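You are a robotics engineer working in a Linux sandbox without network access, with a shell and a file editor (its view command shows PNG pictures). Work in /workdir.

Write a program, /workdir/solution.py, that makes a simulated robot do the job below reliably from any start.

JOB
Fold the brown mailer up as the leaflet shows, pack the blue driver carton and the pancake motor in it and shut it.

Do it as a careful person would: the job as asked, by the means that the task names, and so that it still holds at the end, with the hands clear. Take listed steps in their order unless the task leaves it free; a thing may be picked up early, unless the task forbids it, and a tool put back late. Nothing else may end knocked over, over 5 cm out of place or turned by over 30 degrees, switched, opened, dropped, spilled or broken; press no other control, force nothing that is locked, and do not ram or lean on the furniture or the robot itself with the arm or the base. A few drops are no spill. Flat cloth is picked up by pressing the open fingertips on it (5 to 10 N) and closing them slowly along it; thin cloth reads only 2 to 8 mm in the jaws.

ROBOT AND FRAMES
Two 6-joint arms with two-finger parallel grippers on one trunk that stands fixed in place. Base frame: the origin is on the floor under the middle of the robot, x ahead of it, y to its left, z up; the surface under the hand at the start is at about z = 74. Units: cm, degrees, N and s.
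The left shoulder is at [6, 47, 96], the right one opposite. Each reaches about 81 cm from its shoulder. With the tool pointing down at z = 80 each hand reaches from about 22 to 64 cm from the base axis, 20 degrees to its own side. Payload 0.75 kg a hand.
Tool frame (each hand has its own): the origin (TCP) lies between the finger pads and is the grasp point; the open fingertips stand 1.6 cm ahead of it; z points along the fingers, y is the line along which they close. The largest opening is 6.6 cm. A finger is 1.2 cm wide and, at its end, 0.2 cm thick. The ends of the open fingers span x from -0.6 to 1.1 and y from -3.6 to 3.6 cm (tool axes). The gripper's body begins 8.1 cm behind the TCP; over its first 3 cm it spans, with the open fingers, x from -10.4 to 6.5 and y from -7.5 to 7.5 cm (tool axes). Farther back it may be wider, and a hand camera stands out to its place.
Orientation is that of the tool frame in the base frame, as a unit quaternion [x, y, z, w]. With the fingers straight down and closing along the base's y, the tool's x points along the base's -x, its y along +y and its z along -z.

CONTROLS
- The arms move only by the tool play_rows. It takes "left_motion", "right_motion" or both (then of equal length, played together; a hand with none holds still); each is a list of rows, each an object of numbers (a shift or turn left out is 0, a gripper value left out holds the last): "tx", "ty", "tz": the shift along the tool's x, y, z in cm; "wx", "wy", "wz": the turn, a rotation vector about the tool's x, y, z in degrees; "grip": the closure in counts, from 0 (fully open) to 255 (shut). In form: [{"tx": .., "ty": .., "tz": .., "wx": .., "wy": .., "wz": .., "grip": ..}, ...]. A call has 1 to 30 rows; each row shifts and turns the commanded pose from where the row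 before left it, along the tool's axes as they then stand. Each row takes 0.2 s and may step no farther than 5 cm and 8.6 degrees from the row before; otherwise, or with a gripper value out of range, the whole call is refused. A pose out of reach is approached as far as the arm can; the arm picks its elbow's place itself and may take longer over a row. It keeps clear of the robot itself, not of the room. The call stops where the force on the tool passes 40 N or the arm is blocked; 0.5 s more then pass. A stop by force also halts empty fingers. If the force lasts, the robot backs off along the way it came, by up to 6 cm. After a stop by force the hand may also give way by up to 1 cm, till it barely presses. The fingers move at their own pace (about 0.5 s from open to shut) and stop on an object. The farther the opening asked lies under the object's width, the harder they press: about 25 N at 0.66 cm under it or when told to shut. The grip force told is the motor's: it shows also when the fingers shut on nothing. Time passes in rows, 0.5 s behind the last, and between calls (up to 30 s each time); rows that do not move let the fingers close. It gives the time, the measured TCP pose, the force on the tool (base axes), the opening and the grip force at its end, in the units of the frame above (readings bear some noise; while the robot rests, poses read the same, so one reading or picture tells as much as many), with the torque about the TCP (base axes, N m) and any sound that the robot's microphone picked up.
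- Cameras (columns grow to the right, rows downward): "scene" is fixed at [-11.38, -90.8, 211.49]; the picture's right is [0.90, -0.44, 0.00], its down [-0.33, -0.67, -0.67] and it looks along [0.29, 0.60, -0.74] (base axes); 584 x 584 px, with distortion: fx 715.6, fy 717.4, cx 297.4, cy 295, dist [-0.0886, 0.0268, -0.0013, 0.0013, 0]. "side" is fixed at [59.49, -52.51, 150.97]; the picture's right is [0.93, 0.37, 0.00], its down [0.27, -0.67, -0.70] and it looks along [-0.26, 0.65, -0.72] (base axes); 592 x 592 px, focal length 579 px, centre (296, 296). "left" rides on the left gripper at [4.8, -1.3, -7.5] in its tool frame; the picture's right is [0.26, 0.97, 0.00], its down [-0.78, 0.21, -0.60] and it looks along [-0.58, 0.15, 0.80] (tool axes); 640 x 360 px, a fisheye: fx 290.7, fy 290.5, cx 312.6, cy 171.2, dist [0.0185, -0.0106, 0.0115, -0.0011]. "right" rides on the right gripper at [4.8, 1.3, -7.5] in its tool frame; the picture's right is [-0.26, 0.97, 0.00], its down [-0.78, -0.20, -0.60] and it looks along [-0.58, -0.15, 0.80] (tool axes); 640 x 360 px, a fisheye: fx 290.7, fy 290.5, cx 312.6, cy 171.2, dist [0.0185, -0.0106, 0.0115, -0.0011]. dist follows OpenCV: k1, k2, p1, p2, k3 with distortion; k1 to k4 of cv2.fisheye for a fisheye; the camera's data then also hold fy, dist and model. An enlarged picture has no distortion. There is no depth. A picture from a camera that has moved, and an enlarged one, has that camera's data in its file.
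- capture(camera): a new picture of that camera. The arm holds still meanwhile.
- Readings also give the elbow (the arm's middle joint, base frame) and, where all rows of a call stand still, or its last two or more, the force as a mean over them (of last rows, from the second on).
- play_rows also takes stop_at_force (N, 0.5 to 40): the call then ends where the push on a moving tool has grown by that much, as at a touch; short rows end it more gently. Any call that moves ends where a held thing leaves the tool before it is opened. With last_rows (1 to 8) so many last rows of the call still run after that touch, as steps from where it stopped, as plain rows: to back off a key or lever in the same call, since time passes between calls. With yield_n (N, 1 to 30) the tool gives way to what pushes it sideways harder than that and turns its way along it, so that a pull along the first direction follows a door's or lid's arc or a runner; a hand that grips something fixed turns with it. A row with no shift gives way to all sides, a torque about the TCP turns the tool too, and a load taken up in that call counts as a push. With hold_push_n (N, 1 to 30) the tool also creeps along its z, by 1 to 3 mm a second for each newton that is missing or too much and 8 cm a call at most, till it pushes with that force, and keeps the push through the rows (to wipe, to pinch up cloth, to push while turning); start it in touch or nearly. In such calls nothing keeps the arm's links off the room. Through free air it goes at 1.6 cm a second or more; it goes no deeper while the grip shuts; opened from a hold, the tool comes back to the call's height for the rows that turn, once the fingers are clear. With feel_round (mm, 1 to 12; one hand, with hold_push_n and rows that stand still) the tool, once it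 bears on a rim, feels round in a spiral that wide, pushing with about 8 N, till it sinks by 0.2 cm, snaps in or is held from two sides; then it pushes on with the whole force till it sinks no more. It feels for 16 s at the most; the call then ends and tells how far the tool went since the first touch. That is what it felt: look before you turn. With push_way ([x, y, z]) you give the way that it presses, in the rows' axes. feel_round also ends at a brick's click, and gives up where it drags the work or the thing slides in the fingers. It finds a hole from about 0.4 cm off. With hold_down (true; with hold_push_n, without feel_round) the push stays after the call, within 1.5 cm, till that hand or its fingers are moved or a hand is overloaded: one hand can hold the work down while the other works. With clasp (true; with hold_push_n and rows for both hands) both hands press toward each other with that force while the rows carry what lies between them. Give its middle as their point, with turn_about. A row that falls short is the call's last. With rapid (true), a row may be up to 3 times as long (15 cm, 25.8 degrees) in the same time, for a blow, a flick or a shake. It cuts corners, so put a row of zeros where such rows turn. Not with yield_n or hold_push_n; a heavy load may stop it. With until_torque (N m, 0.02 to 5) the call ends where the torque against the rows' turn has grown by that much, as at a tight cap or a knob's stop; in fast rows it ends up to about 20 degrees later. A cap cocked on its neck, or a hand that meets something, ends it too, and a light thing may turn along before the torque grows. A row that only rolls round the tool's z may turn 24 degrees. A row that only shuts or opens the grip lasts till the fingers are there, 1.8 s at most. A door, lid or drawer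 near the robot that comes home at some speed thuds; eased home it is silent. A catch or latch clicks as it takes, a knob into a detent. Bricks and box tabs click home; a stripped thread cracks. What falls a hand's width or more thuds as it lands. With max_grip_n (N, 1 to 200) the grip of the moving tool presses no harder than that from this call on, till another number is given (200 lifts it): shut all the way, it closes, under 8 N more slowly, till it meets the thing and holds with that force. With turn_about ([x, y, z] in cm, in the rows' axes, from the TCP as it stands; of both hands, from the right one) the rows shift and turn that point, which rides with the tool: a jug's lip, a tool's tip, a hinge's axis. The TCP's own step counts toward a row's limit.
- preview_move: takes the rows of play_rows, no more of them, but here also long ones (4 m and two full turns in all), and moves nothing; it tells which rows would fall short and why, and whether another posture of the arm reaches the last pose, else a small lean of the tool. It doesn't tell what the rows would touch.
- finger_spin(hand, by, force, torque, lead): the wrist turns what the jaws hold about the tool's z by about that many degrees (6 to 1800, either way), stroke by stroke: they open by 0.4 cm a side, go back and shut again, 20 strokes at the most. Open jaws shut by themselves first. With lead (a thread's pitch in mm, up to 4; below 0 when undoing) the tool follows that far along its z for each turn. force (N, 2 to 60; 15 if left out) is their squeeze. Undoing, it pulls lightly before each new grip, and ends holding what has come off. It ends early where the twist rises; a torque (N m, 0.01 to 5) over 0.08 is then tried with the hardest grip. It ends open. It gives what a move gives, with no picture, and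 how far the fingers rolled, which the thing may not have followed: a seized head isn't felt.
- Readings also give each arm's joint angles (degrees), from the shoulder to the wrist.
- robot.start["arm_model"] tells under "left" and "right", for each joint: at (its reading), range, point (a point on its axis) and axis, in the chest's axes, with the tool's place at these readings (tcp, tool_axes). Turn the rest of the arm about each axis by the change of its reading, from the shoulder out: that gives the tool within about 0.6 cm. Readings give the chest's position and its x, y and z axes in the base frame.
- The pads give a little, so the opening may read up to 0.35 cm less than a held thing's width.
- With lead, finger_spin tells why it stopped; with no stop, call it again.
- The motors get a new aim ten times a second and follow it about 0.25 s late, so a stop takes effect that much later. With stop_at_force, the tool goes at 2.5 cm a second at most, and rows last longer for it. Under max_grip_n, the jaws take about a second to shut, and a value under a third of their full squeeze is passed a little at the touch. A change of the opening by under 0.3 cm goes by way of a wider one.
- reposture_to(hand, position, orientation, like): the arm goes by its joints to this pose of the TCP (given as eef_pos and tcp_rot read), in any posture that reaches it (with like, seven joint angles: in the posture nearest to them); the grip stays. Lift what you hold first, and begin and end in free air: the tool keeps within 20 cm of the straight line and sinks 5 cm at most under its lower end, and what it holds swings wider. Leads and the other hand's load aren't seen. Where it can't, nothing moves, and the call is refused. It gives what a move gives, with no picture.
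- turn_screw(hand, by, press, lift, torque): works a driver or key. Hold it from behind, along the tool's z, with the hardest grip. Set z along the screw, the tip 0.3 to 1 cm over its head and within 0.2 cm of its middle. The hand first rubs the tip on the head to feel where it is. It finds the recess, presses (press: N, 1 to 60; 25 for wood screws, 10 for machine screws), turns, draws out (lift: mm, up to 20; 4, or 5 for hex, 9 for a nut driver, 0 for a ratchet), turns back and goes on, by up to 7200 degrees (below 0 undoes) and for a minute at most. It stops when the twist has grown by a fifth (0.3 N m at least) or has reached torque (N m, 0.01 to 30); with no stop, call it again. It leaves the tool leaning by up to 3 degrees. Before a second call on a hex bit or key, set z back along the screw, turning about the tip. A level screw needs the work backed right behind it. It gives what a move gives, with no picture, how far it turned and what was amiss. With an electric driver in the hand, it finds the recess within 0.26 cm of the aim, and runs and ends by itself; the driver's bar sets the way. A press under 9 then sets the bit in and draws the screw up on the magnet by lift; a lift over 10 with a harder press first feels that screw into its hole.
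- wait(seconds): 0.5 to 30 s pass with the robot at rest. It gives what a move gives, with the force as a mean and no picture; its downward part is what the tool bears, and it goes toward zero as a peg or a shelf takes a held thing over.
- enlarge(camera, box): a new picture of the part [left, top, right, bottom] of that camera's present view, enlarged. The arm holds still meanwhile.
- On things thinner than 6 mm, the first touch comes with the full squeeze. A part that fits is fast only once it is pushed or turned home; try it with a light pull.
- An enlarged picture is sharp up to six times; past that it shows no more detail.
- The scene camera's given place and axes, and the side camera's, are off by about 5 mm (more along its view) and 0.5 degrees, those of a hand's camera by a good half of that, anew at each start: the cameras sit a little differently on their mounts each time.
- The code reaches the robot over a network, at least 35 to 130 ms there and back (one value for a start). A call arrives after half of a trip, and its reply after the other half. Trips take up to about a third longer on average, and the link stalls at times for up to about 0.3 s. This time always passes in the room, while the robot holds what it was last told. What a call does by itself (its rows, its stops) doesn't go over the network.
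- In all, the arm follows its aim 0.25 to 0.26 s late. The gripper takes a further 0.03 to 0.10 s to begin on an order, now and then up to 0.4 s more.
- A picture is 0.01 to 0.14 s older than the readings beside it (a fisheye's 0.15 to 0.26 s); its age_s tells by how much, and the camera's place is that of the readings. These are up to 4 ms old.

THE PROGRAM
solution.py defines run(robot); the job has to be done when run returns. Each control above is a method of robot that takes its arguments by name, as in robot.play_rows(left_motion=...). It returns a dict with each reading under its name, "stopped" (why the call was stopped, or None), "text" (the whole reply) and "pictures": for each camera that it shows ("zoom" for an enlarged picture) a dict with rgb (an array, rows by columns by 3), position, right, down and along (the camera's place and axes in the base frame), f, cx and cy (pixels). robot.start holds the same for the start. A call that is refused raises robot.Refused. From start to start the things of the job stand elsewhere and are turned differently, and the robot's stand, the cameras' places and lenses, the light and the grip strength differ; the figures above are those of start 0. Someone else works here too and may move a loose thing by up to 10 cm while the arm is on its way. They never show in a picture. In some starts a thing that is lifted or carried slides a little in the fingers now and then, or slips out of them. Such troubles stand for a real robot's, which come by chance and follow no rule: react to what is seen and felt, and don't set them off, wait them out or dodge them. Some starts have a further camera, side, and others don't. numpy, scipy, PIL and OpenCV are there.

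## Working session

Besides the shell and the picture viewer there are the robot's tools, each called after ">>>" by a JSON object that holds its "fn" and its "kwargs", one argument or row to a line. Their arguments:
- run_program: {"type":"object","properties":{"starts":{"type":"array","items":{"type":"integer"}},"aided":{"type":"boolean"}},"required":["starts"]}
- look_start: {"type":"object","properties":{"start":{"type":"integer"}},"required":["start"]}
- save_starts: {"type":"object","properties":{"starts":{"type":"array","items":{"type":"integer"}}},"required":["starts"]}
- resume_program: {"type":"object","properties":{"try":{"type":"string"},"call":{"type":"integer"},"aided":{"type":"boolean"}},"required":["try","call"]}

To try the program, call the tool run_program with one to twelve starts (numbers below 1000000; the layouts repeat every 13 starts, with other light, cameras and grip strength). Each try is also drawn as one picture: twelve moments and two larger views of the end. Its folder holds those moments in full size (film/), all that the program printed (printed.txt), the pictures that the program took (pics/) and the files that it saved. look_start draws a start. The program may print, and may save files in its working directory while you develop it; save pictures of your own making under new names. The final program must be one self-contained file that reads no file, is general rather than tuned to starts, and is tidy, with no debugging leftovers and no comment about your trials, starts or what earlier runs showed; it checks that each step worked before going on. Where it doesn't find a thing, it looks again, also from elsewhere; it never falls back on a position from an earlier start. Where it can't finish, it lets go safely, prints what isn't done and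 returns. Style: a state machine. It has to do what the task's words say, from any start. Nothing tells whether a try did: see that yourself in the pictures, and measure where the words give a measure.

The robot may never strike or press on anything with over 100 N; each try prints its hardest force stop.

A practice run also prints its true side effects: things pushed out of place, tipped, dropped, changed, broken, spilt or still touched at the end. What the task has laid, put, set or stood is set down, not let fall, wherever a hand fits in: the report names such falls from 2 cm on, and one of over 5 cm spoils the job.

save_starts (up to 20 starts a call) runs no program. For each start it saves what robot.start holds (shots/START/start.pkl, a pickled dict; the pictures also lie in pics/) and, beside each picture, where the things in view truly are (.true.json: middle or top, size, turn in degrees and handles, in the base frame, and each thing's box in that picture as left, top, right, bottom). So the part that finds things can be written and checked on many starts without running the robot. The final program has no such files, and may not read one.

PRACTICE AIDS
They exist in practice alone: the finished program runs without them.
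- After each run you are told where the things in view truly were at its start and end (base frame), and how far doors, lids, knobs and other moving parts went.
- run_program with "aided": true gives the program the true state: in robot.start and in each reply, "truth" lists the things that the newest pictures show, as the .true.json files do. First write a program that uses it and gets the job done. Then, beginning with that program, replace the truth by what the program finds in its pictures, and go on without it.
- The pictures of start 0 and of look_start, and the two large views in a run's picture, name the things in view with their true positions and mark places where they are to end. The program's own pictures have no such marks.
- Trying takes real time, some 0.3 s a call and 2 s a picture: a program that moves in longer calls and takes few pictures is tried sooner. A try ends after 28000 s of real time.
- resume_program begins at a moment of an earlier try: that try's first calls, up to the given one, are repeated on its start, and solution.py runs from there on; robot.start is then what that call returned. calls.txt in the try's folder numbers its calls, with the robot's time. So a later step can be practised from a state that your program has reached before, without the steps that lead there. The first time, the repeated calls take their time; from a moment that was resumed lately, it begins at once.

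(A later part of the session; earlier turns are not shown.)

```bash
cd /workdir && cat src/00_head.py src/10_arm.py src/20_mailer.py
```

```text
import re
from collections import Counter, namedtuple

import cv2
import numpy as np
from scipy.spatial.transform import Rotation

TABLE = 74.0
HANDS = ("left", "right")
SIGN = {"left": 1, "right": -1}
OPEN, SHUT = 0, 255


class Trouble(Exception):
    """A step did not work out."""


class GiveUp(Exception):
    """A step has been tried too often."""


# ---------------------------------------------------------------- geometry

def vec(*a):
    return np.array(a, float)


def unit(v):
    v = np.asarray(v, float)
    return v / np.linalg.norm(v)


def turn(v):
    """Rotation matrix of a rotation vector in degrees."""
    return cv2.Rodrigues(np.radians(np.asarray(v, float)))[0]


def turn_of(R):
    return np.degrees(Rotation.from_matrix(R).as_rotvec())


def rx(a):
    return turn((a, 0, 0))


def ry(a):
    return turn((0, a, 0))


def rz(a):
    return turn((0, 0, a))


def cos(a):
    return np.cos(np.radians(a))


def sin(a):
    return np.sin(np.radians(a))


def wrap(a):
    return (a + 180) % 360 - 180


def skew(v):
    return np.array([[0, -v[2], v[1]], [v[2], 0, -v[0]], [-v[1], v[0], 0]])


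DOWN = np.diag([-1.0, 1.0, -1.0])
UP = vec(0, 0, 1)


# ---------------------------------------------------------------- the arms

UPPER_ARM, FOREARM, HAND, KINK = 30.594, 30.0, 20.0, 11.31
FINGER_END = 1.6
SOFTNESS = vec(0.7, 0.2, 0.22, 1.2, 0.5, 3.0)  # degrees for each N m
LIMITS = np.array([[-175, -104, 2, -175, -105, -175], [175, 70, 178, 175, 126, 175]], float)


def shoulder(hand):
    return vec(6, 47 * SIGN[hand], 96)


def links(hand, q):
    """TCP pose, joint axes and points on these axes for joint angles q."""
    m = -SIGN[hand]
    waist = rz(m * q[0])
    fore = waist @ ry(q[1] + q[2])
    rolled = fore @ rz(m * q[3])
    R = rolled @ ry(q[4]) @ rz(m * q[5])
    top = shoulder(hand)
    elbow = top + UPPER_ARM * waist @ vec(sin(q[1] + KINK), 0, cos(q[1] + KINK))
    wrist = elbow + FOREARM * fore[:, 2]
    axes = np.array([m * UP, waist[:, 1], waist[:, 1], m * fore[:, 2], rolled[:, 1], m * R[:, 2]])
    return wrist + HAND * R[:, 2], R, axes, np.array([top, top, elbow, wrist, wrist, wrist])


def forward(hand, q):
    return links(hand, q)[:2]


def inverse(hand, p, R, near=None):
    m = -SIGN[hand]
    w = p - HAND * R[:, 2] - shoulder(hand)
    heading = np.degrees(np.arctan2(w[1], w[0]))
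    bend = np.arccos(np.clip((w @ w - UPPER_ARM ** 2 - FOREARM ** 2) / (2 * UPPER_ARM * FOREARM), -1, 1))
    lean = np.arctan2(np.hypot(w[0], w[1]), w[2]) - np.arctan2(FOREARM * np.sin(bend), UPPER_ARM + FOREARM * np.cos(bend))
    lean, bend = np.degrees(lean) - KINK, np.degrees(bend) + KINK
    M = (rz(heading) @ ry(lean + bend)).T @ R
    a, b, c = np.degrees([np.arctan2(M[1, 2], M[0, 2]), np.arccos(np.clip(M[2, 2], -1, 1)), np.arctan2(M[2, 1], -M[2, 0])])
    if near is None:
        return vec(m * heading, lean, bend, m * a, b, m * c)
    both = [vec(m * heading, lean, bend, m * (a + k), s * b, m * (c + k)) for k, s in ((0, 1), (180, -1))]
    for q in both:
        q[[3, 5]] = near[[3, 5]] + wrap(q[[3, 5]] - near[[3, 5]])
    return min(both, key=lambda q: np.abs(q - near).sum())


def jacobian(hand, q):
    """TCP shift (cm) and turn (degrees) per degree of each joint."""
    p, _, axes, points = links(hand, q)
    return np.vstack([np.radians(np.cross(axes, p - points)).T, axes.T])


def weight(hand, q):
    """Rough torque of gravity on each joint, in N m."""
    _, R, axes, pts = links(hand, q)
    masses = ((0.8, 0.25 * pts[0] + 0.75 * pts[2], 2), (0.9, (pts[2] + pts[3]) / 2, 3), (1.0, pts[3] + 8 * R[:, 2], 5))
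    torque = np.zeros(6)
    for kg, at, n in masses:
        torque[:n] -= 0.0981 * kg * np.cross(axes[:n], at - pts[:n])[:, 2]
    return torque


def true_pose(hand, q, cal):
    """Where the tool really is for joint readings q. cal: joint offsets, camera mount, flex, base."""
    p, R = forward(hand, q + joint_error(hand, q, cal))
    Q = turn(cal[18:21])
    return shoulder(hand) + Q @ (p - shoulder(hand)) + cal[15:18], Q @ R


def joint_error(hand, q, cal):
    return cal[:6] + weight(hand, q) * vec(0, cal[12], cal[13], cal[14], cal[14], 0)


Way = namedtuple("Way", "p R grip push", defaults=(None, np.zeros(3)))


class Arm:
    """One arm: its calibration, and a learnt model of how its soft joints trail their command."""

    def __init__(self, hand, reading):
        self.hand = hand
        self.cal = np.zeros(21)
        self.read(reading)
        self.lag = vec(0.1, 0.17, 0.23, 0.21, 0.27, 0.1, 0.08, 0.055, 0.14, 0.065, 0.45)
        self.cov = np.diag(np.r_[np.zeros(6), np.full(6, 0.06), 0.015, 0.02, 0.02, 0.03, 0.2] ** 2)
        self.way = np.zeros(6)
        self.run = np.zeros(6)
        self.restart(forward(hand, self.q - self.trail(self.q) @ self.lag), 0.5)

    def read(self, reading):
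        self.tcp = vec(*reading[self.hand + "_eef_pos"]), Rotation.from_quat(reading[self.hand + "_tcp_rot"]).as_matrix()
        self.q = inverse(self.hand, *self.tcp, vec(*reading[self.hand + "_joint angles"])[[0, 1, 3, 4, 5, 6]])
        self.gap = reading[self.hand + "_finger_gap"]
        self.force = vec(*reading[self.hand + "_wrist_force"])

    @property
    def pose(self):
        return true_pose(self.hand, self.q, self.cal)

    @property
    def goal(self):
        return Way(*true_pose(self.hand, self.q_goal, self.cal), None, self.push)

    def restart(self, command, doubt):
        """Take up a commanded pose that is known only to within doubt."""
        self.command, self.q_goal, self.push = command, self.q, np.zeros(3)
        self.cov[:6] = 0
        self.cov[:, :6] = 0
        self.cov[:6, :6] = np.eye(6) * doubt ** 2
        self.run[:] = 0

    def joints(self, p, R, near=None):
        """The joint readings at which the tool really has this pose."""
        Q, top = turn(self.cal[18:21]), shoulder(self.hand)
        q = inverse(self.hand, top + Q.T @ (p - self.cal[15:18] - top), Q.T @ R, near)
        return q - joint_error(self.hand, q, self.cal)

    def trail(self, q):
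        """Joint lag as a linear function of self.lag: friction, its growth with load, and sag."""
        g = weight(self.hand, q)
        M = np.zeros((6, 11))
        M[:, :6] = -np.diag(self.way)
        M[1, 6], M[2, 7] = -self.way[1] * abs(g[1]), -self.way[2] * abs(g[2])
        M[1, 8], M[2, 9], M[3, 10], M[4, 10] = g[1:5]
        return M

    def row(self, q, push):
        """The row that brings the joints to q in spite of their lag, pushing with this force at the fingertips."""
        step = q - self.q_goal
        self.way = np.clip(self.way + step / 0.08, -1, 1)
        self.run = np.where(step * self.run < 0, 0, self.run) + step
        self.q_goal, self.push = q, push
        p, R, axes, points = links(self.hand, q)
        wind_up = SOFTNESS * (np.cross(axes, p + FINGER_END * R[:, 2] - points) @ push) / 100
        (p0, R0), (p1, R1) = self.command, forward(self.hand, q - self.trail(q) @ self.lag + wind_up)
        shift, spin = R0.T @ (p1 - p0), turn_of(R0.T @ R1)
        shift, spin = shift / max(1, np.linalg.norm(shift) / 4.95), spin / max(1, np.linalg.norm(spin) / 8.5)
        self.command = p0 + R0 @ shift, R0 @ turn(spin)
        carry = np.eye(17)
        carry[:3, 3:6] = -np.radians(skew(R0 @ shift))
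        self.cov = carry @ self.cov @ carry.T
        return dict(zip(("tx", "ty", "tz", "wx", "wy", "wz"), map(float, np.r_[shift, spin])))

    def learn(self, far_out):
        """Kalman update of the commanded pose and the lag from a reading taken in the air.

        Near the work, a reading that is far off is put down to a touch and left aside.
        """
        q = inverse(self.hand, *self.command, self.q)
        M, J = self.trail(q), jacobian(self.hand, self.q)
        p, R = forward(self.hand, q + M @ self.lag)
        miss = np.r_[self.tcp[0] - p, turn_of(self.tcp[1] @ R.T)]
        if np.linalg.norm(miss[:3]) > 0.8:
            if not far_out and np.trace(self.cov[:3, :3]) < 0.3:
                return
            self.cov[:6, :6] += np.eye(6) * (miss @ miss)
        H = np.hstack([np.eye(6), J @ M])
        spread = np.where(np.abs(self.run) > 0.3, 0.14, 0.4)
        noise = J @ np.diag(spread ** 2) @ J.T + np.diag(vec(0.02, 0.02, 0.02, 0.08, 0.08, 0.08) ** 2)
        self.cov[:6, :6] += np.eye(6) * 0.02 ** 2
        K = self.cov @ H.T @ np.linalg.inv(H @ self.cov @ H.T + noise)
        x = K @ miss
        self.cov = (np.eye(17) - K @ H) @ self.cov
        self.command = self.command[0] + x[:3], turn(x[3:6]) @ self.command[1]
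        self.lag = self.lag + x[6:]

    def leg(self, q, push, end, swing):
        """The joints along the way from q to end, as a function of the share gone, and that way's size."""
        p, R = true_pose(self.hand, q, self.cal)
        shift, spin = end.p - p, turn_of(R.T @ end.R)
        if swing:
            step = self.joints(end.p, end.R) - q

            def along(s, near=None):
                now = q + s * step
                for _ in range(4):
                    now[:3] += np.linalg.solve(jacobian(self.hand, now)[:3, :3], p + s * shift - true_pose(self.hand, now, self.cal)[0])
                return now, push + s * (end.push - push)

            turns = [forward(self.hand, along(s)[0])[1] for s in np.linspace(0, 1, 6)]
            rate = 5 * max(np.linalg.norm(turn_of(a.T @ b)) for a, b in zip(turns, turns[1:]))
            return along, (np.linalg.norm(shift), max(rate, np.abs(step).max() / 1.5))
        size = max(np.linalg.norm(shift), np.linalg.norm(end.push - push) / 10), np.linalg.norm(spin)
        return lambda s, near: (self.joints(p + s * shift, R @ turn(s * spin), near), push + s * (end.push - push)), size


class Rig:
    """Both arms, moved through waypoints given as true poses."""

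    def __init__(self, robot):
        self.robot = robot
        self.arms = {hand: Arm(hand, robot.start) for hand in HANDS}
        self.heard = ""

    def call(self, name, **arguments):
        reply = getattr(self.robot, name)(**arguments)
        if "left_eef_pos" in reply:
            for arm in self.arms.values():
                arm.read(reply)
        self.heard += " ".join(line for line in reply["text"].split("\n") if "click" in line)
        return reply

    def move(self, paths, speed=3.0, free=False, swing=False, rest=0, carrying=False, **options):
        """Play waypoint lists, in step for both hands.

        speed is in cm a row. free: it ends in the air, so the lag can be learnt. swing: the wrist turns by its joints.
        """
        paths = {hand: path if isinstance(path, list) else [path] for hand, path in paths.items()}
        tracks = {hand: [(self.arms[hand].q_goal, self.arms[hand].push, None)] for hand in paths}
        count = max(map(len, paths.values()))
        for i in range(count):
            ends = {hand: path[min(i, len(path) - 1)] for hand, path in paths.items()}
            legs = {hand: self.arms[hand].leg(*tracks[hand][-1][:2], end, swing) for hand, end in ends.items()}
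            length = max(max(cm / speed, degrees / min(7, 2 + 3 * speed)) for _, (cm, degrees) in legs.values())
            shares = list(np.linspace(0, 1, max(1, int(np.ceil(length))) + 1)[1:])
            if free and i == count - 1 and speed > 1 and length > 0.5:
                shares[-1:] = [1 - k / len(shares) for k in (0.35, 0.12, 0)]
            for hand, (along, _) in legs.items():
                for s in shares:
                    tracks[hand].append(along(s, tracks[hand][-1][0]) + (ends[hand].grip,))
        self.play({hand: track[1:] + track[-1:] * rest for hand, track in tracks.items()}, carrying, options)
        for hand in paths:
            if "hold_push_n" in options:
                self.arms[hand].cov[:3, :3] += np.eye(3)
        for attempt in range(3 * free):
            for hand in paths:
                self.arms[hand].learn(swing)
            astray = [hand for hand in paths if np.linalg.norm(self.arms[hand].pose[0] - self.arms[hand].goal.p) > 0.5]
            if not astray or attempt == 2:
                break
            print("astray", astray, [self.arms[hand].pose[0] - self.arms[hand].goal.p for hand in astray])  #D
            self.play({hand: tracks[hand][-1:] * 2 for hand in astray}, carrying, options)

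    def play(self, tracks, carrying, options):
        """Send the steps of a move. Card that slides in the fingers stops a call too; then the rest is sent again."""
        done, total = 0, len(next(iter(tracks.values())))
        while done < total:
            motion = {hand + "_motion": [dict(self.arms[hand].row(q, push), **({} if grip is None else {"grip": int(grip)}))
                                         for q, push, grip in track[done:done + 30]] for hand, track in tracks.items()}
            reply = self.call("play_rows", **motion, **options)
            if reply["stopped"]:
                for arm in self.arms.values():
                    arm.restart(arm.tcp, 1.0)
                row = re.search(r"row (\d+)", reply["stopped"])
                if carrying or not row or "left the tool" not in reply["stopped"]:
                    raise Trouble(reply["stopped"].split(";")[0])
                done += int(row[1])
            else:
                done += 30
            for hand in tracks:
                if f"{hand} hand out of reach" in reply["text"]:
                    self.arms[hand].cov[:6, :6] += np.eye(6)


# ---------------------------------------------------------------- the mailer
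# Its own axes: u runs from the front wall to the lid, v to the left, z up from the table.

CARD = 0.3
Panel = namedtuple("Panel", "parent pivot axis outline")


def cut_blank():
    panels = {}

    def add(name, parent, pivot, axis, outline):
        panels[name] = Panel(parent, vec(*pivot, 0), vec(*axis, 0), np.array(outline, float))

    def both_halves(half):
        return half + [(u, -v) for u, v in half[::-1] if v]

    add("floor", None, (5.9, 0), (0, 1), both_halves([(-5.9, 9.83), (5.9, 9.83)]))
    add("front", "floor", (-5.9, 0), (0, 1), both_halves([(-5.9, 9.48), (-12.19, 9.48), (-12.19, 1.05), (-11.45, 0.74), (-11.14, 0)]))
    add("back", "floor", (5.9, 0), (0, -1), both_halves([(5.9, 9.48), (12.23, 9.48)]))
    add("lid", "back", (12.23, 0), (0, -1), both_halves([(12.23, 8.72), (23.65, 8.72)]))
    add("tuck", "lid", (23.65, 0), (0, -1), both_halves([(23.65, 8.27), (27.4, 8.27), (28.4, 8.0), (29.1, 7.3), (29.38, 6.3)]))
    ear = [(6.23, 9.48), (12.03, 9.48), (11.82, 12.55), (10.4, 15.08), (6.65, 15.08), (6.23, 14.62)]
    inner = [(5.68, 16.82), (5.35, 23.0), (4.28, 23.0), (4.1, 23.33), (2.2, 23.33), (2.03, 23.0)]
    wing = [(12.48, 8.72), (23.07, 8.72), (21.15, 14.15), (17.35, 14.15), (15.4, 12.9), (13.8, 11.5), (12.8, 10.05)]
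    for side, m in SIGN.items():
        for name, parent, v, outline in (
                ("front ear", "front", 9.48, [(-u, v) for u, v in ear]),
                ("back ear", "back", 9.48, ear),
                ("outer", "floor", 9.83, [(-6.05, 9.83), (6.05, 9.83), (6.05, 16.14), (-6.05, 16.14)]),
                ("top", side + " outer", 16.14, [(-5.68, 16.14), (5.68, 16.14), (5.68, 16.82), (-5.68, 16.82)]),
                ("inner", side + " top", 16.82, inner + [(-u, v) for u, v in inner[::-1]]),
                ("wing", "lid", 8.72, wing)):
            add(side + " " + name, parent, (0, m * v), (m, 0), [(u, m * w) for u, w in outline])
    return panels


PANELS = cut_blank()
HINGES = list(PANELS)


class Mailer:
    """The mailer's place on the table and the angles of its creases (0 is flat). The floor's angle is how far it has rocked back."""

    def __init__(self, x, y, yaw, angles=None):
        self.place = vec(x, y, yaw)
        self.angles = {**dict.fromkeys(HINGES, 0.0), **(angles or {})}

    def copy(self, **angles):
        return Mailer(*self.place, {**self.angles, **angles})

    @property
    def axes(self):
        return rz(self.place[2])

    def point(self, u, v, z):
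        return vec(*self.place[:2], TABLE) + self.axes @ vec(u, v, z)

    def frames(self):
        """For each panel the turn and shift that take it from the flat blank to where it is."""
        frames = {}
        for name, panel in PANELS.items():
            R, t = frames[panel.parent] if panel.parent else (self.axes, self.point(0, 0, CARD / 2))
            Q = turn(panel.axis * self.angles[name])
            frames[name] = R @ Q, t + R @ (panel.pivot - Q @ panel.pivot)
        return frames

    def spot(self, name, u, v, z=0, **angles):
        """Where, in the mailer's axes, the point u, v, z of a flat panel has got to, or would with other angles."""
        R, t = Mailer(0, 0, 0, {**self.angles, **{key.replace("_", " "): a for key, a in angles.items()}}).frames()[name]
        return R @ vec(u, v, z) + t - TABLE * UP
```

```bash
cd /workdir && cat src/35_eyes.py; cat dev/pre.py dev/res.py dev/m.py dev/x1.py
```

```text
# ---------------------------------------------------------------- hands and eyes
# Poses are written for the left hand in the mailer's axes and mirrored for the right one.

WIDE = 6.6
TIP = vec(0.4, 0, FINGER_END)
EYE, SIGHT = vec(4.8, -1.3, -7.5), unit((-0.36, 0.09, 0.93))
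WORK_PLACE = vec(34.8, 8, 24)
SQUARE_PLACE = vec(36, 0, 0)
LID_PLACE = vec(33.5, 2.5, 0)
WALLS = ("front", "back")
SIDE = {"outer": (0, 100), "top": (0, 100), "inner": (0, 135)}


def tilt(out=0, back=0, spin=0):
    """Fingers down, the hand spun about them and then leaning to its own side and toward the robot."""
    return turn((-out, -back, 0)) @ rz(spin) @ DOWN


def pad(gap):
    """The end of one finger's pad; the sign of gap picks the finger."""
    return TIP + vec(0, gap / 2, 0)


def closure(gap):
    return 255 * (1 - gap / WIDE)


def other(hand):
    return HANDS[hand == "left"]


Sighting = namedtuple("Sighting", "hand q mount view")


def camera_pose(sighting, cal):
    """Where a hand's camera really was."""
    p, R = true_pose(sighting.hand, sighting.q, cal)
    return p + R @ (sighting.mount[0] + cal[6:9]), R @ turn(cal[9:12]) @ sighting.mount[1]


def fit_arms(sightings, blank, cal):
    """Both arms' calibrations and the blank's place from pictures of the flat blank, and how far each picture disagrees."""
    doubt = np.r_[np.tile(np.repeat((3, 3, 0.3, 0.3, 0.1, 0.3, 0.4), 3), 2), 3, 3, 3]
    play = np.diag(np.repeat((0.025, 0.05), 3) ** 2)
    whiten = [np.linalg.cholesky(np.linalg.inv(2 * aim(s.view, blank) + play)).T for s in sightings]
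    centre, x = blank.point(0, 0, 0), np.r_[cal["left"], cal["right"], 0, 0, 0]

    def miss(s, x):
        (eye, axes), Q = camera_pose(s, x[:21]), rz(x[23])
        return np.r_[eye - centre - vec(*x[21:23], 0) - Q @ (s.view.eye - centre), turn_of(axes @ (Q @ s.view.axes).T)]

    for softness in (60, 30, 15, 8, 5, 4):
        information, pull, misses = np.diag(doubt ** -2.0), -x / doubt ** 2, []
        for s, W in zip(sightings, whiten):
            own = np.r_[21 * HANDS.index(s.hand) + np.arange(21), 42:45]
            now = W @ miss(s, x[own])
            slopes = np.array([W @ miss(s, x[own] + step) - now for step in 0.01 * np.eye(24)]).T / 0.01
            weight = 1 / (1 + now @ now / softness ** 2)
            information[np.ix_(own, own)] += weight * slopes.T @ slopes
            pull[own] -= weight * slopes.T @ now
            misses.append(np.linalg.norm(now))
        x = x + np.linalg.solve(information, pull)
    return dict(left=x[:21], right=x[21:42]), Mailer(*blank.place + x[42:]), np.array(misses)


class Eyes(Rig):
    """The robot with what it knows of the mailer."""

    def __init__(self, robot):
        super().__init__(robot)
        self.box = Mailer(35, 8, 0)
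        self.scene = None
        self.scene_fix = np.zeros(3), np.eye(3)
        self.holder = None
        self.loose = {}

    def way(self, hand, point, attitude, tip=TIP, grip=None, push=(0, 0, 0), off=0):
        """The pose that puts the tool's point tip there, or off cm short of it."""
        M = np.diag([1, SIGN[hand], 1])
        R = self.box.axes @ M @ attitude @ M
        return Way(self.box.point(*M @ point) - R @ M @ tip - off * R[:, 2], R, grip, self.box.axes @ M @ push)

    def where(self, hand, tip=TIP):
        """Where the tool's point tip is, in the terms of way."""
        M = np.diag([1, SIGN[hand], 1])
        p, R = self.arms[hand].pose
        return M @ self.box.axes.T @ (p + R @ M @ tip - self.box.point(0, 0, 0))

    def go(self, hand, path, speed=3.0, **options):
        self.move({hand: path}, speed, **options)

    def travel(self, paths, **options):
        """A long move through the air."""
        self.move(paths, 4, free=True, swing=True, **options)

    def sighting(self, hand):
        view, arm = View(self.call("capture", camera=hand)["pictures"][hand]), self.arms[hand]
        p, R = arm.tcp
        sighting = Sighting(hand, arm.q, (R.T @ (view.eye - p), R.T @ view.axes), view)
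        view.eye, view.axes = camera_pose(sighting, arm.cal)
        return sighting

    def overview(self, centre, size):
        """The scene camera's enlarged picture of what lies within size of centre."""
        height, width = self.scene.rgb.shape[:2]
        half = min(size * self.scene.shot["f"] / np.linalg.norm(centre - self.scene.eye), width / 2 - 1, height / 2 - 1)
        x, y = np.clip(self.scene.project(centre), half, (width - 1 - half, height - 1 - half))
        view = View(self.call("enlarge", camera="scene", box=[int(x - half), int(y - half), int(x + half), int(y + half)])["pictures"]["zoom"])
        view.eye, view.axes = view.eye + self.scene_fix[0], self.scene_fix[1] @ view.axes
        return view

    def facing(self, hand, target, distance, attitude):
        """The pose in which the hand's camera has the target in free view."""
        return self.way(hand, target, attitude, EYE + distance * SIGHT, OPEN)

    def learn_arms(self):
        """Find the blank, and learn from pictures of it where the hands and the cameras really are."""
        self.box, self.scene = Mailer(34, 6, 0), View(self.call("capture", camera="scene")["pictures"]["scene"])
        sightings = []
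        for u, v, distance, *lean in ((0, 2, 42, 10, 10, -90), (0, 11, 26, 56, -10, -75), (0, 15, 25, 52, 5, 0), (0, 19, 25, 22, 8, 85),
                                      (10, 14, 27, 10, 26, 20), (5, 13, 27, 25, -20, -30), (8, 9, 24, 25, 15, -60), (4, 4, 36, 10, 8, -90)):
            self.travel({hand: self.facing(hand, vec(u, v, 0), distance, tilt(*lean)) for hand in HANDS}, rest=1)
            sightings += [self.sighting(hand) for hand in HANDS]
        overview = self.overview(self.box.point(6, 2, 0), 36)
        blank = locate([overview] + [s.view for s in sightings[:2] + sightings[-2:]], self.box, 18, 60)
        cal = {hand: arm.cal for hand, arm in self.arms.items()}
        for part in (sightings[:2] + sightings[-4:], sightings):
            for s in part:
                s.view.eye, s.view.axes = camera_pose(s, cal[s.hand])
            cal, blank, misses = fit_arms(part, blank, cal)
        print("cal", blank.place, misses, "\n", cal["left"], "\n", cal["right"])  #D
        if max(np.sum(misses[0::2] > 5), np.sum(misses[1::2] > 5)) > 2 or not self.fits([s.view for s in sightings[-2:]], blank):
            raise Trouble("the pictures of the blank don't agree")
        for hand, arm in self.arms.items():
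            arm.cal = cal[hand]
        self.box = blank
        aim(overview, blank, np.repeat((0.6, 0.7), 3))
        self.scene_fix = overview.eye - overview.told[0], overview.axes @ overview.told[1].T

    @staticmethod
    def fits(views, box):
        borne_out, possible, astray = agreement(views, box)[1:].sum(0)
        return borne_out > max(40, 0.58 * possible) and astray < 0.06 * possible

    def lookout(self, hand, shift=0):
        target = vec(2, 4, 8) if self.box.angles["back"] > 50 else vec(5, 5, 0)
        return self.facing(hand, target, 38 + shift / 3, tilt(8 + shift, 12 - shift, -90))

    def look(self):
        """Raise the free hands and see how the mailer stands now; self.loose names the creases that have been worked on."""
        free = [hand for hand in HANDS if hand != self.holder]
        for shift in (0, 14):
            self.travel({hand: self.lookout(hand, shift) for hand in free}, rest=1)
            views = [self.overview(self.box.point(4, 0, 6), 27 + shift)] + [self.sighting(hand).view for hand in free]
            box = self.make_out(views)
            if self.fits(views, box):
                self.box, self.loose = box, {}
                return
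        raise Trouble("the mailer isn't seen clearly")

    def make_out(self, views):
        """Track the mailer; if the pictures don't bear that out, search farther, and free the creases of the panels that are amiss."""
        box = track(views, self.box, self.loose)
        if not self.fits(views, box):
            print("poor fit", agreement(views, box).sum(0))  #D
            box = likeliest(views, [box, track(views, locate(views, self.box, 12, 35), self.loose)], self.box)
        amiss = agreement(views, box) @ (-3, 1, 2) > 8
        amiss[0] = False
        more = {name: limits for name, limits in self.unlocked().items() if amiss[moved_by([name])].any() and name not in self.loose}
        if amiss.any(): print("amiss", [n for n, a in zip(HINGES, amiss) if a], list(more))  #D
        return likeliest(views, [box, track(views, box, {**more, **self.loose})], self.box) if more else box

    def unlocked(self):
        """The creases that can still move by themselves or by a knock, with their limits."""
        angles = self.box.angles
        loose = {"front": (0, 110), "back": (0, 110), "lid": (-10, 95), "tuck": (-20, 115), "left wing": (-20, 130), "right wing": (-20, 130)}
        if angles["back"] < 40:
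            loose["floor"] = (0, 25)
        for side in HANDS:
            if angles[side + " outer"] > 80:
                loose.update(front=(70, 95), back=(70, 95))
            else:
                loose.update({f"{side} {name}": limits for name, limits in SIDE.items()})
                loose.update({f"{side} {wall} ear": (-45, 135) for wall in WALLS})
        return loose

    def downward(self, hand, at, distance):
        """Look at a place on the table from above."""
        R, M = DOWN @ ry(6), np.diag([1, SIGN[hand], 1])
        self.travel({hand: Way(vec(*at[:2], TABLE + 1) - R @ M @ (EYE + distance * SIGHT), R, OPEN)}, rest=1)
        return self.sighting(hand).view

    def search(self, thing):
        """Look over the table till the thing is seen."""
        side = SIGN[thing.hand]
        place = find(self.overview(vec(38, 5 + 28 * side, TABLE), 32), thing)
        for at in ((38, 5 + 31 * side), (48, 5 + 36 * side), (32, 5 + 22 * side), (46, 5 + 10 * side), (32, 5 + 42 * side)):
            if place is None:
                place = find(self.downward(thing.hand, at, 44), thing)
        if place is None:
            place = find(self.overview(vec(38, 5, TABLE), 60), thing)
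        if place is None:
            raise Trouble(f"the {thing.name} isn't to be seen")
        return place

import pickle, time, builtins
np.set_printoptions(precision=2,suppress=True,linewidth=220)
_out=open('out.txt','w')
def print(*a):
    _out.write(' '.join(map(str,a))+'\n'); _out.flush()
MOCK=False
import sys,pickle,glob
run=glob.glob(f'/workdir/runs/{sys.argv[1]}*')[0]; P=pickle.load(open(run+'/points.pkl','rb'))
if len(sys.argv)<3: print([(p['n'],p['state']) for p in P]); sys.exit()
p=[p for p in P if p['n']==int(sys.argv[2])][-1]
import numpy as np
print('RESUME='+repr(p).replace('np.float64','float'))
import sys,glob
from PIL import Image, ImageDraw
run=sorted(glob.glob('/workdir/runs/*'))[-1] if sys.argv[1]=='-' else glob.glob(f'/workdir/runs/{sys.argv[1]}*')[0]
fs=[f for f in sorted(glob.glob(run+'/pics/*.png')) if not f.split('/')[-1].startswith('000')]
if len(sys.argv)>2 and sys.argv[2]!='-': fs=eval('fs['+sys.argv[2]+']')
S=int(sys.argv[3]) if len(sys.argv)>3 else 400
C=min(len(fs),max(1,1600//S)); W=Image.new('RGB',(C*S,((len(fs)-1)//C+1)*S))
for i,f in enumerate(fs):
    im=Image.open(f).convert('RGB'); im.thumbnail((S,S)); ImageDraw.Draw(im).text((3,3),f.split('/')[-1][:-4],fill=(255,0,0)); W.paste(im,((i%C)*S,(i//C)*S))
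W.save('/workdir/pics/a.png'); print(run,len(fs))
def trial(s,hand,pivot,axis,edge,heading,follow,n,lift,angles,lean=8,spin=90,sg=1,rest=10):
    pivot,outward,edge=vec(*pivot,0),vec(cos(heading),sin(heading),0),vec(*edge,0)
    attitude,finger=turn(lean*np.cross(UP,outward))@tilt(spin=wrap(heading-sg*spin)),pad(sg*WIDE)
    start=edge+0.8*outward
    def raised(angle,out=0,push=n):
        Q=turn(axis*angle)
        return s.way(hand,pivot+Q@(edge+out*outward-pivot),turn(axis*min(angle,follow))@attitude,finger,push=Q@(min(1,angle/15)*UP*lift-outward)*push)
    s.travel({hand:s.way(hand,start+5*UP,attitude,finger,OPEN)})
    show=s.show; s.show=lambda *a:0; edge[2]=s.press(hand,start,attitude,3,finger); s.show=show
    line=f'{hand} {heading} n {n} z0 {edge[2]:.2f} at'
    for down,inward in((4,5),(4,9),(13,4),(8,n),(0,n)):
        s.go(hand,s.way(hand,edge,attitude,finger,push=-down*UP-inward*outward),0.2); w=s.where(hand,finger)-edge; line+=f' ({w@outward:.2f} {w[2]:.2f})'
    M=np.diag([1,SIGN[hand],1])
    for a in angles:
        s.go(hand,raised(a),0.4,rest=rest*(a==angles[-1])); e=M@s.box.axes.T@(s.arms[hand].pose[0]-s.arms[hand].goal.p); Q=turn(axis*a); d=-e@(Q@outward); line+=f' {a}:{d:.1f}/{e@Q@UP:.1f}'
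        if d>1: break
    else:
        s.peek('top'); s.go(hand,[raised(a*.7,0,n/2),raised(a*.5,0,2),raised(a*.45,1,0)],1)
    print(line); s.go(hand,[raised(a*.6,2,0)],free=True); s.lift([hand],6)
def xp(s):
    s.hold("left", (0, 0), tilt(35, -10), brace=-3)
    trial(s,'right',(-5.9,0),PANELS['front'].axis,(-12.19,3),180,0,18,.3,(2,8,15,22,30,38,46,54),sg=-1,rest=10)
    trial(s,'right',(0,16.48),vec(1,0,0),(0.4,23),90,0,12,.25,(2,8,15,22,30,38,46,54))
    s.lift(['left'],8)
    s.hold("right", (0, -0.5), tilt(25, 14), brace=3)
    trial(s,'left',(0,16.48),vec(1,0,0),(0.4,23),90,0,12,.25,(2,8,15,22,30,38,46,54))
    trial(s,'left',(5.9,0),PANELS['back'].axis,(22.65,9.9),19.5,42,7,.3,(1,6,12,18,24,30,34))
    s.lift(['right'],8)
    s.look({'back':(0,40),'lid':(0,40),'front':(0,60),'left inner':(0,60),'right inner':(0,60)})
    print(s.truth())
    raise GiveUp('x')
Dev.front_wall=xp
```

```bash
cd /workdir && for s in 3 4; do echo "== $s"; grep -v '^astray\|^gap\|^hover' runs/093_start$s/out.txt | cut -c1-260 | tail -42; done; python3 dev/res.py 093_start8; python3 dev/res.py 093_start4;  python3 dev/res.py 093_start3
```

```text
== 3
[377 981s] turned [33.33  2.6   0.79] t0 tuck=100 Rbe=90 lid=3 Rw=91 B=87 Rt=88 Ri=91 Ro=90 Rfe=90 Lw=94 F=86 Lbe=90 | l e=[0.3  0.16 0.06] F=[-4  4  6] | r e=[-0.02  0.04  0.29] F=[ 3  2 -3]
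[384 993s 1384r] LOOK30 [33.5   2.58  1.07] d[-0.16  0.13  0.91] err[ 0.17 -0.03  0.28] fit 684/799/0 F=86 B=88 lid=4 tuck=54
--- tucking the lid in 1
[389 1013s] pressed in [33.13  2.7   0.79] t0 tuck=119 B=87 lid=6 Rbe=90 Rw=91 Rt=88 Ri=91 Ro=90 Rfe=90 Lw=94 F=86 Lbe=90 | l e=[-0.29 -0.09 -0.48] F=[ 0 -1  6] | r e=[-0.17  0.21 -0.08] F=[-3 -4  2]
[391 1016s] pinched [33.13  2.7   0.79] t0 tuck=119 B=87 Rbe=90 lid=7 Rw=91 Rt=88 Ri=91 Ro=90 Rfe=90 Lw=94 F=86 Lbe=90 | l e=[-0.24 -0.06 -0.27] F=[ 8 -9  1] | r e=[-0.16  0.25 -0.09] F=[-4 -3  3]
[393 1023s] 70 [33.13  2.8  -0.21] t0 tuck=119 lid=70 B=91 Rbe=90 Rw=91 Rt=88 F=86 Rfe=90 Ri=91 Ro=90 Lw=94 Lt=91 | l e=[0.19 0.03 0.09] F=[-1  0  6] | r e=[-0.25  0.13  0.12] F=[11  6 -5]
[395 1028s] 80 | l e=[1.05 0.1  0.61] F=[-1  6 14] | r e=[ 0.   -0.1  -0.08] F=[-11  -7   3]
[401 1038s 1455r] LOOK31 [32.3   2.61 -0.82] d[-1.2   0.04 -1.89] err[0.07 0.01 0.39] fit 461/559/0 F=85 B=92 lid=42 tuck=71(+2)
--- centring the box 2
[409 1063s 1483r] LOOK32 [33.53  2.52 -0.54] d[ 0.03  0.02 -0.54] err[ 0.1  -0.08  0.67] fit 468/564/0 
--- tucking the lid in 2
[414 1077s] pressed in [33.23  2.7  -2.21] t0 tuck=119 lid=42 B=91 Rbe=90 Rw=91 Rt=88 Ri=92 Ro=90 Rfe=90 F=84 Lw=94 Lt=91 | l e=[ 0.27  0.16 -0.38] F=[-7  7  2] | r e=[-0.15  0.21 -0.09] F=[-5 -6  4]
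[416 1080s] pinched [33.23  2.8  -3.21] t0 tuck=126 lid=43 B=91 Rbe=90 Rw=90 Rt=88 Ri=92 Ro=90 F=84 Rfe=90 Lw=94 Lt=91 | l e=[ 0.58  0.3  -0.21] F=[-2  1  2] | r e=[-0.2   0.22 -0.2 ] F=[6 2 0]
[418 1084s] 70 [33.33  2.6  -2.21] t0 tuck=116 lid=70 B=91 Rbe=90 Rw=90 F=84 Rt=88 Rfe=90 Ri=92 Ro=90 Lw=94 Lt=91 | l e=[-0.13  0.03  0.11] F=[-2  0  7] | r e=[-0.23  0.   -0.13] F=[-7 -6  3]
[420 1088s] 80 | l e=[1.   0.21 0.59] F=[-1  6 12] | r e=[-0.07 -0.07 -0.19] F=[-4 -2  2]
[426 1098s 1547r] LOOK33 [32.37  2.49 -4.33] d[-1.15 -0.03 -3.79] err[ 0.14 -0.02  0.87] fit 457/560/0 F=85 B=91 lid=43 tuck=75
--- centring the box 3
[434 1124s 1579r] LOOK34 [33.53  2.48 -0.75] d[ 0.03 -0.02 -0.75] err[ 0.1  -0.02  0.45] fit 464/559/0 
--- tucking the lid in 3
[439 1138s] pressed in [33.23  2.7  -1.21] t0 tuck=119 lid=42 B=91 Rbe=90 Rw=90 Rt=88 Ri=92 Ro=90 Rfe=90 F=84 Lw=94 Lt=91 | l e=[ 0.33  0.14 -0.28] F=[-7  8  2] | r e=[-0.08  0.19 -0.15] F=[-6 -6  3]
[441 1141s] pinched [33.23  3.   -3.21] t0 tuck=127 lid=44 B=91 Rbe=90 Rw=90 Rt=88 Ri=92 Ro=90 F=84 Rfe=90 Lw=94 Lt=91 | l e=[ 0.67  0.39 -0.24] F=[-1  1  4] | r e=[-0.22  0.33 -0.19] F=[5 1 1]
[443 1145s] 70 [33.33  2.6  -2.21] t0 tuck=117 lid=72 B=91 Rbe=90 Rw=90 F=84 Rt=88 Rfe=90 Ri=92 Ro=90 Lw=94 Lt=91 | l e=[-0.06  0.01 -0.05] F=[-2 -1  7] | r e=[-0.13  0.07 -0.19] F=[-2 -2  3]
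[445 1149s] 80 | l e=[1.16 0.15 0.62] F=[-1  9 16] | r e=[ 0.06 -0.03 -0.11] F=[-10  -5   3]
[451 1159s 1645r] LOOK35 [32.23  2.49 -2.74] d[-1.31  0.01 -1.99] err[ 0.1  -0.01  0.46] fit 460/557/0 F=85 B=92 lid=43 tuck=77
--- centring the box 4
[459 1186s 1674r] LOOK36 [33.45  2.44 -0.45] d[-0.05 -0.06 -0.45] err[ 0.12 -0.06  0.75] fit 460/558/0 Lw=91(-3)
--- tucking the lid in 4
[464 1199s] pressed in [33.13  2.6  -1.21] t0 tuck=117 lid=44 B=91 Rbe=90 Rw=90 Rt=87 Ri=92 Ro=90 Rfe=90 F=84 Lw=94 Lt=90 | l e=[ 0.15  0.14 -0.28] F=[-7  8  2] | r e=[-0.07  0.12 -0.25] F=[-8 -7  4]
[466 1202s] pinched [33.13  2.9  -3.21] t0 tuck=126 lid=46 B=91 Rbe=90 Rw=90 Rt=87 Ri=92 Ro=90 F=84 Rfe=90 Lw=94 Lt=90 | l e=[ 0.55  0.5  -0.3 ] F=[-3  0  4] | r e=[-0.21  0.23 -0.25] F=[-6 -6  4]
[468 1206s] 70 [33.23  2.7  -2.21] t0 tuck=117 lid=72 B=91 Rbe=90 Rw=90 F=84 Rt=87 Rfe=90 Ri=92 Ro=90 Lw=94 Lt=90 | l e=[-0.14  0.09 -0.09] F=[-3  1  8] | r e=[-0.24  0.13 -0.23] F=[3 2 0]
[470 1210s] 80 | l e=[1.09 0.16 0.63] F=[-3  8 14] | r e=[-0.09  0.   -0.18] F=[-10  -5   3]
[476 1220s 1737r] LOOK37 [32.45  2.66 -3.67] d[-1.    0.22 -3.21] err[ 0.12 -0.04  0.54] fit 453/557/0 F=85 B=91 lid=44 tuck=77 Lw=91(-3)
--- centring the box 5
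[484 1246s 1772r] LOOK38 [33.62  2.51 -0.55] d[ 0.12  0.01 -0.55] err[0.09 0.01 0.66] fit 460/558/0 Lw=90(-4)
--- tucking the lid in 5
[489 1260s] pressed in [33.33  2.8  -1.21] t0 tuck=121 lid=44 Rbe=90 B=91 Rw=90 Rt=87 Ri=92 Ro=90 Rfe=90 F=84 Lw=94 Lt=90 | l e=[ 0.41  0.29 -0.35] F=[-7  8  1] | r e=[-0.11  0.11 -0.19] F=[-7 -6  4]
[491 1262s] pinched [33.33  2.9  -2.21] t0 tuck=126 lid=45 Rbe=90 B=91 Rw=90 Rt=87 Ri=92 Ro=90 F=84 Rfe=90 Lw=94 Lt=90 | l e=[ 0.63  0.52 -0.29] F=[-2 -1  4] | r e=[-0.19  0.19 -0.2 ] F=[-6 -6  4]
[493 1267s] 70 [33.43  2.7  -2.21] t0 tuck=122 lid=73 B=91 Rbe=90 Rw=90 F=84 Rt=87 Rfe=90 Ri=92 Ro=90 Lw=94 Lt=90 | l e=[ 0.23  0.26 -0.18] F=[-4  3  5] | r e=[-0.24  0.12 -0.2 ] F=[4 1 1]
[495 1271s] 80 | l e=[1.07 0.22 0.6 ] F=[-2 10 15] | r e=[ 0.02  0.03 -0.01] F=[-10  -6   4]
[501 1281s 1839r] LOOK39 [32.53  2.5  -3.18] d[-1.09 -0.01 -2.64] err[ 0.1  -0.01  0.02] fit 451/550/0 F=85 B=91 lid=44 tuck=78 Lw=90(-4)
--- tucking the lid in 6
GAVE UP tucking the lid in 1281.1 1839
== 4
[356 931s 1348r] LOOK29 [33.59  2.48 -0.4 ] d[ 0.09 -0.02 -0.4 ] err[-0.01  0.01  0.38] fit 633/749/0 Lt=90(-3) Li=90(+4)
--- creasing the tuck 1
[363 953s] turned [33.4   2.56  0.22] t0 tuck=99 Rbe=90 lid=2 Rw=94 B=85 Rt=82 Ri=97 Ro=90 Rfe=90 Lw=94 F=86 Lbe=90 | l e=[0.4  0.17 0.1 ] F=[-2  5  5] | r e=[-0.05  0.06  0.28] F=[ 8  4 -5]
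[370 966s 1402r] LOOK30 [33.37  2.63 -0.11] d[-0.22  0.15  0.29] err[-0.03 -0.03 -0.33] fit 653/772/0 F=91 B=85 lid=3 tuck=52 Li=90(+3)
--- tucking the lid in 1
[375 985s] pressed in [33.2   2.66 -0.78] t0 tuck=120 B=85 lid=6 Rbe=90 Rw=94 Rt=82 Ri=97 Ro=90 Rfe=90 Lw=94 F=86 Lbe=90 | l e=[-0.4   0.   -0.54] F=[ 0 -2  6] | r e=[-0.2   0.01 -0.08] F=[-8 -7  4]
[377 988s] pinched [33.2   2.66 -0.78] t0 tuck=118 B=85 Rbe=90 lid=6 Rw=94 Rt=82 Ri=97 Ro=90 Rfe=90 Lw=94 F=86 Lbe=90 | l e=[-0.22 -0.06 -0.17] F=[  9 -12   1] | r e=[-0.2   0.06 -0.08] F=[-6 -6  3]
[379 995s] 70 [33.1   2.76 -0.78] t0 tuck=113 lid=72 B=91 Rbe=90 Rw=94 F=86 Rt=82 Rfe=90 Ri=98 Ro=90 Lw=94 Lt=92 | l e=[-0.18 -0.07 -0.04] F=[-2 -1  5] | r e=[-0.29  0.11  0.02] F=[14  8 -7]
[381 1000s] 80 | l e=[1.11 0.19 0.7 ] F=[-1 10 15] | r e=[-0.04 -0.11 -0.03] F=[-11  -4   2]
[387 1009s 1478r] LOOK31 [32.21  2.68 -1.62] d[-1.16  0.06 -1.51] err[0.01 0.03 0.16] fit 417/494/0 F=85 B=91 lid=42 tuck=68 Li=90(+3)
--- centring the box 3
[395 1034s 1507r] LOOK32 [33.47  2.56 -1.02] d[-0.03  0.06 -1.02] err[-0.03 -0.   -0.23] fit 437/517/0 Li=90(+3)
--- tucking the lid in 2
[400 1049s] pressed in [33.3   2.66 -1.78] t0 tuck=116 lid=41 B=91 Rbe=90 Rw=93 Rt=82 Ri=98 Ro=90 Rfe=90 F=85 Lw=94 Lt=92 | l e=[ 0.22  0.19 -0.34] F=[-6  7  2] | r e=[-0.14  0.11 -0.05] F=[-5 -5  2]
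STOP 401 stopped in row 8 (left hand): the held thing left the tool; the commanded pose is now the measured one
[403 1052s] pinched [33.3   2.66 -2.78] t0 tuck=123 lid=42 B=91 Rbe=90 Rw=93 Rt=82 Ri=98 Ro=90 F=85 Rfe=90 Lw=94 Lt=92 | l e=[0.69 0.2  0.2 ] F=[-1 -1  0] | r e=[-0.17  0.2   0.22] F=[ 6  2 -6]
[405 1057s] 70 [33.7   2.36 -1.78] t0 tuck=112 lid=67 B=91 Rw=93 Rbe=90 F=85 Rt=82 Rfe=90 Ri=98 Ro=90 Lw=94 Lt=92 | l e=[ 0.09 -0.28  0.78] F=[-3  1  5] | r e=[0.22 0.18 0.64] F=[-6 -4  1]
[407 1061s] 80 | l e=[ 0.28 -0.1   0.51] F=[-3  5  4] | r e=[0.32 0.24 0.94] F=[-11  -6   4]
[418 1076s 1584r] LOOK33 [33.58  2.32 -2.19] d[ 0.11 -0.24 -1.17] err[-0.01  0.06 -0.41] fit 418/500/0 F=86 B=91 lid=47 tuck=72 Li=90(+3)
--- tucking the lid in 3
[423 1096s] pressed in [33.4   2.46 -3.78] t0 tuck=117 lid=46 B=91 Rbe=90 Rw=93 Rt=82 Ri=98 Ro=90 F=85 Rfe=90 Lw=94 Lt=92 | l e=[ 0.21  0.19 -0.3 ] F=[-7  7  3] | r e=[-0.27  0.22 -0.24] F=[-1 -2  4]
STOP 424 stopped in row 8 (left hand): the held thing left the tool; the commanded pose is now the measured one
[425 1099s] pinched [33.3   2.46 -3.78] t0 tuck=121 lid=50 B=91 Rbe=90 Rw=93 Rt=82 Ri=98 Ro=90 F=85 Rfe=90 Lw=94 Lt=92 | l e=[0. 0. 0.] F=[ 1 -3  0] | r e=[0. 0. 0.] F=[4 1 0]
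[427 1104s] 70 [34.2   1.96 -1.78] t0 tuck=106 lid=68 B=91 Rw=93 Rbe=90 F=85 Rt=82 Rfe=90 Ri=98 Ro=90 Lw=94 Lt=92 | l e=[ 0.25 -0.27  0.67] F=[-1  0  5] | r e=[0.19 0.47 1.32] F=[ 8  4 -4]
[429 1108s] 80 | l e=[ 0.33 -0.11  0.43] F=[-2  6  4] | r e=[0.3  0.24 0.91] F=[-9 -4  3]
[438 1121s 1651r] LOOK34 [34.1   1.95 -2.24] d[ 0.51 -0.37 -0.05] err[-0.   -0.01 -0.45] fit 415/496/0 F=86 B=91 lid=48 tuck=75 Li=90(+3)
--- tucking the lid in 4
[443 1138s] pressed in [33.9   2.26 -3.78] t0 tuck=117 lid=47 Rbe=90 B=91 Rw=93 Rt=81 Ri=98 Ro=90 F=85 Rfe=90 Lw=94 Lt=92 | l e=[ 0.22  0.3  -0.47] F=[-6  8  2] | r e=[-0.17  0.04 -0.28] F=[-6 -6  4]
[445 1140s] pinched [33.6   2.46 -4.78] t0 tuck=128 lid=51 B=91 Rw=93 Rbe=90 Rt=81 Ri=98 Ro=90 F=85 Rfe=90 Lw=94 Lt=92 | l e=[ 0.73  0.55 -0.45] F=[-2  4  4] | r e=[-0.61  0.38 -0.27] F=[-5 -4  3]
[447 1143s] 70 [33.8   2.16 -2.78] t0 tuck=121 lid=74 B=91 Rbe=90 Rw=93 F=85 Rt=81 Rfe=90 Ri=98 Ro=90 Lw=94 Lt=92 | l e=[ 0.03  0.18 -0.31] F=[ 0 -2  4] | r e=[-0.32  0.13 -0.28] F=[-2 -1  2]
[449 1148s] 80 | l e=[0.84 0.17 0.59] F=[-1  7 15] | r e=[ 0.    0.02 -0.14] F=[-10  -5   3]
[455 1158s 1720r] LOOK35 [32.66  2.17 -2.73] d[-1.43  0.22 -0.49] err[-0.03  0.01  0.06] fit 400/486/0 F=85 B=92 lid=47 tuck=78 Li=90(+3)
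--- tucking the lid in 5
[460 1178s] pressed in [32.5   2.26 -3.78] t0 tuck=117 lid=47 B=91 Rbe=90 Rw=93 Rt=81 Ri=98 Ro=90 F=85 Rfe=90 Lw=94 Lt=92 | l e=[ 0.23  0.19 -0.27] F=[-5  7  1] | r e=[-0.16  0.11 -0.15] F=[-2 -3  3]
[462 1180s] pinched [32.4   2.46 -4.78] t0 tuck=126 lid=49 B=91 Rbe=90 Rw=93 Rt=81 Ri=98 Ro=90 F=85 Rfe=90 Lw=94 Lt=92 | l e=[ 0.68  0.46 -0.13] F=[-1  0  6] | r e=[-0.33  0.24 -0.19] F=[-3 -4  3]
[464 1183s] 70 [32.5   2.26 -4.78] t0 tuck=114 lid=73 B=91 Rbe=90 Rw=93 F=85 Rt=81 Rfe=90 Ri=98 Ro=90 Lw=94 Lt=92 | l e=[-0.09  0.17 -0.25] F=[-3  2  4] | r e=[-0.31  0.16 -0.3 ] F=[-3 -2  2]
[466 1188s] 80 | l e=[0.83 0.16 0.58] F=[ 0  7 13] | r e=[-0.04  0.05 -0.18] F=[-9 -4  4]
[472 1197s 1792r] LOOK36 [31.33  2.21 -4.96] d[-1.34  0.04 -2.24] err[ 0.03 -0.04 -0.18] fit 391/477/0 F=85 B=92 lid=48 tuck=78 Li=90(+3) Lw=91(-3)
--- centring the box 4
[480 1223s 1826r] LOOK37 [33.57  2.55 -0.76] d[ 0.07  0.05 -0.76] err[-0.03 -0.01  0.02] fit 419/501/0 Li=90(+3) Lw=91(-3) Rt=84(+3)
--- tucking the lid in 6
GAVE UP tucking the lid in 1223.1 1826
[(0, 'calibrate'), (26, 'clear_table'), (36, 'clear_table'), (44, 'place_blank'), (55, 'place_blank'), (55, 'front_wall'), (71, 'front_wall'), (84, 'front_wall'), (103, 'front_wall'), (103, 'back_wall'), (121, 'back_wall'), (134, 'back_wall'), (134, 'square_up'), (146, 'square_up'), (157, 'square_up'), (157, 'ears'), (164, 'ears'), (172, 'ears'), (180, 'ears'), (188, 'ears'), (196, 'ears'), (204, 'ears'), (204, 'side_walls'), (214, 'side_walls'), (227, 'side_walls'), (244, 'side_walls'), (251, 'side_walls'), (261, 'side_walls'), (278, 'side_walls'), (278, 'pack'), (289, 'pack'), (308, 'pack'), (316, 'wings'), (326, 'wings'), (337, 'wings'), (337, 'shut'), (345, 'shut'), (359, 'shut'), (376, 'shut'), (399, 'shut'), (416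, 'shut'), (424, 'shut'), (441, 'shut'), (458, 'shut'), (466, 'shut')]
[(0, 'calibrate'), (26, 'clear_table'), (36, 'clear_table'), (42, 'place_blank'), (55, 'place_blank'), (55, 'front_wall'), (71, 'front_wall'), (84, 'front_wall'), (103, 'front_wall'), (103, 'back_wall'), (121, 'back_wall'), (134, 'back_wall'), (134, 'square_up'), (146, 'square_up'), (157, 'square_up'), (157, 'ears'), (164, 'ears'), (172, 'ears'), (180, 'ears'), (188, 'ears'), (196, 'ears'), (204, 'ears'), (204, 'side_walls'), (214, 'side_walls'), (227, 'side_walls'), (246, 'side_walls'), (253, 'side_walls'), (263, 'side_walls'), (280, 'side_walls'), (280, 'pack'), (291, 'pack'), (311, 'pack'), (319, 'wings'), (329, 'wings'), (337, 'wings'), (348, 'wings'), (348, 'shut'), (356, 'shut'), (370, 'shut'), (387, 'shut'), (395, 'shut'), (418, 'shut'), (438, 'shut'), (455, 'shut'), (472, 'shut'), (480, 'shut')]
[(0, 'calibrate'), (26, 'clear_table'), (42, 'clear_table'), (48, 'place_blank'), (59, 'place_blank'), (70, 'place_blank'), (81, 'place_blank'), (81, 'front_wall'), (97, 'front_wall'), (110, 'front_wall'), (129, 'front_wall'), (129, 'back_wall'), (147, 'back_wall'), (160, 'back_wall'), (160, 'square_up'), (172, 'square_up'), (183, 'square_up'), (183, 'ears'), (190, 'ears'), (198, 'ears'), (206, 'ears'), (214, 'ears'), (222, 'ears'), (230, 'ears'), (230, 'side_walls'), (240, 'side_walls'), (253, 'side_walls'), (270, 'side_walls'), (277, 'side_walls'), (287, 'side_walls'), (306, 'side_walls'), (306, 'pack'), (317, 'pack'), (332, 'pack'), (340, 'wings'), (350, 'wings'), (361, 'wings'), (361, 'shut'), (370, 'shut'), (384, 'shut'), (401, 'shut'), (409, 'shut'), (426, 'shut'), (434, 'shut'), (451, 'shut'), (459, 'shut'), (476, 'shut'), (484, 'shut'), (501, 'shut')]
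```

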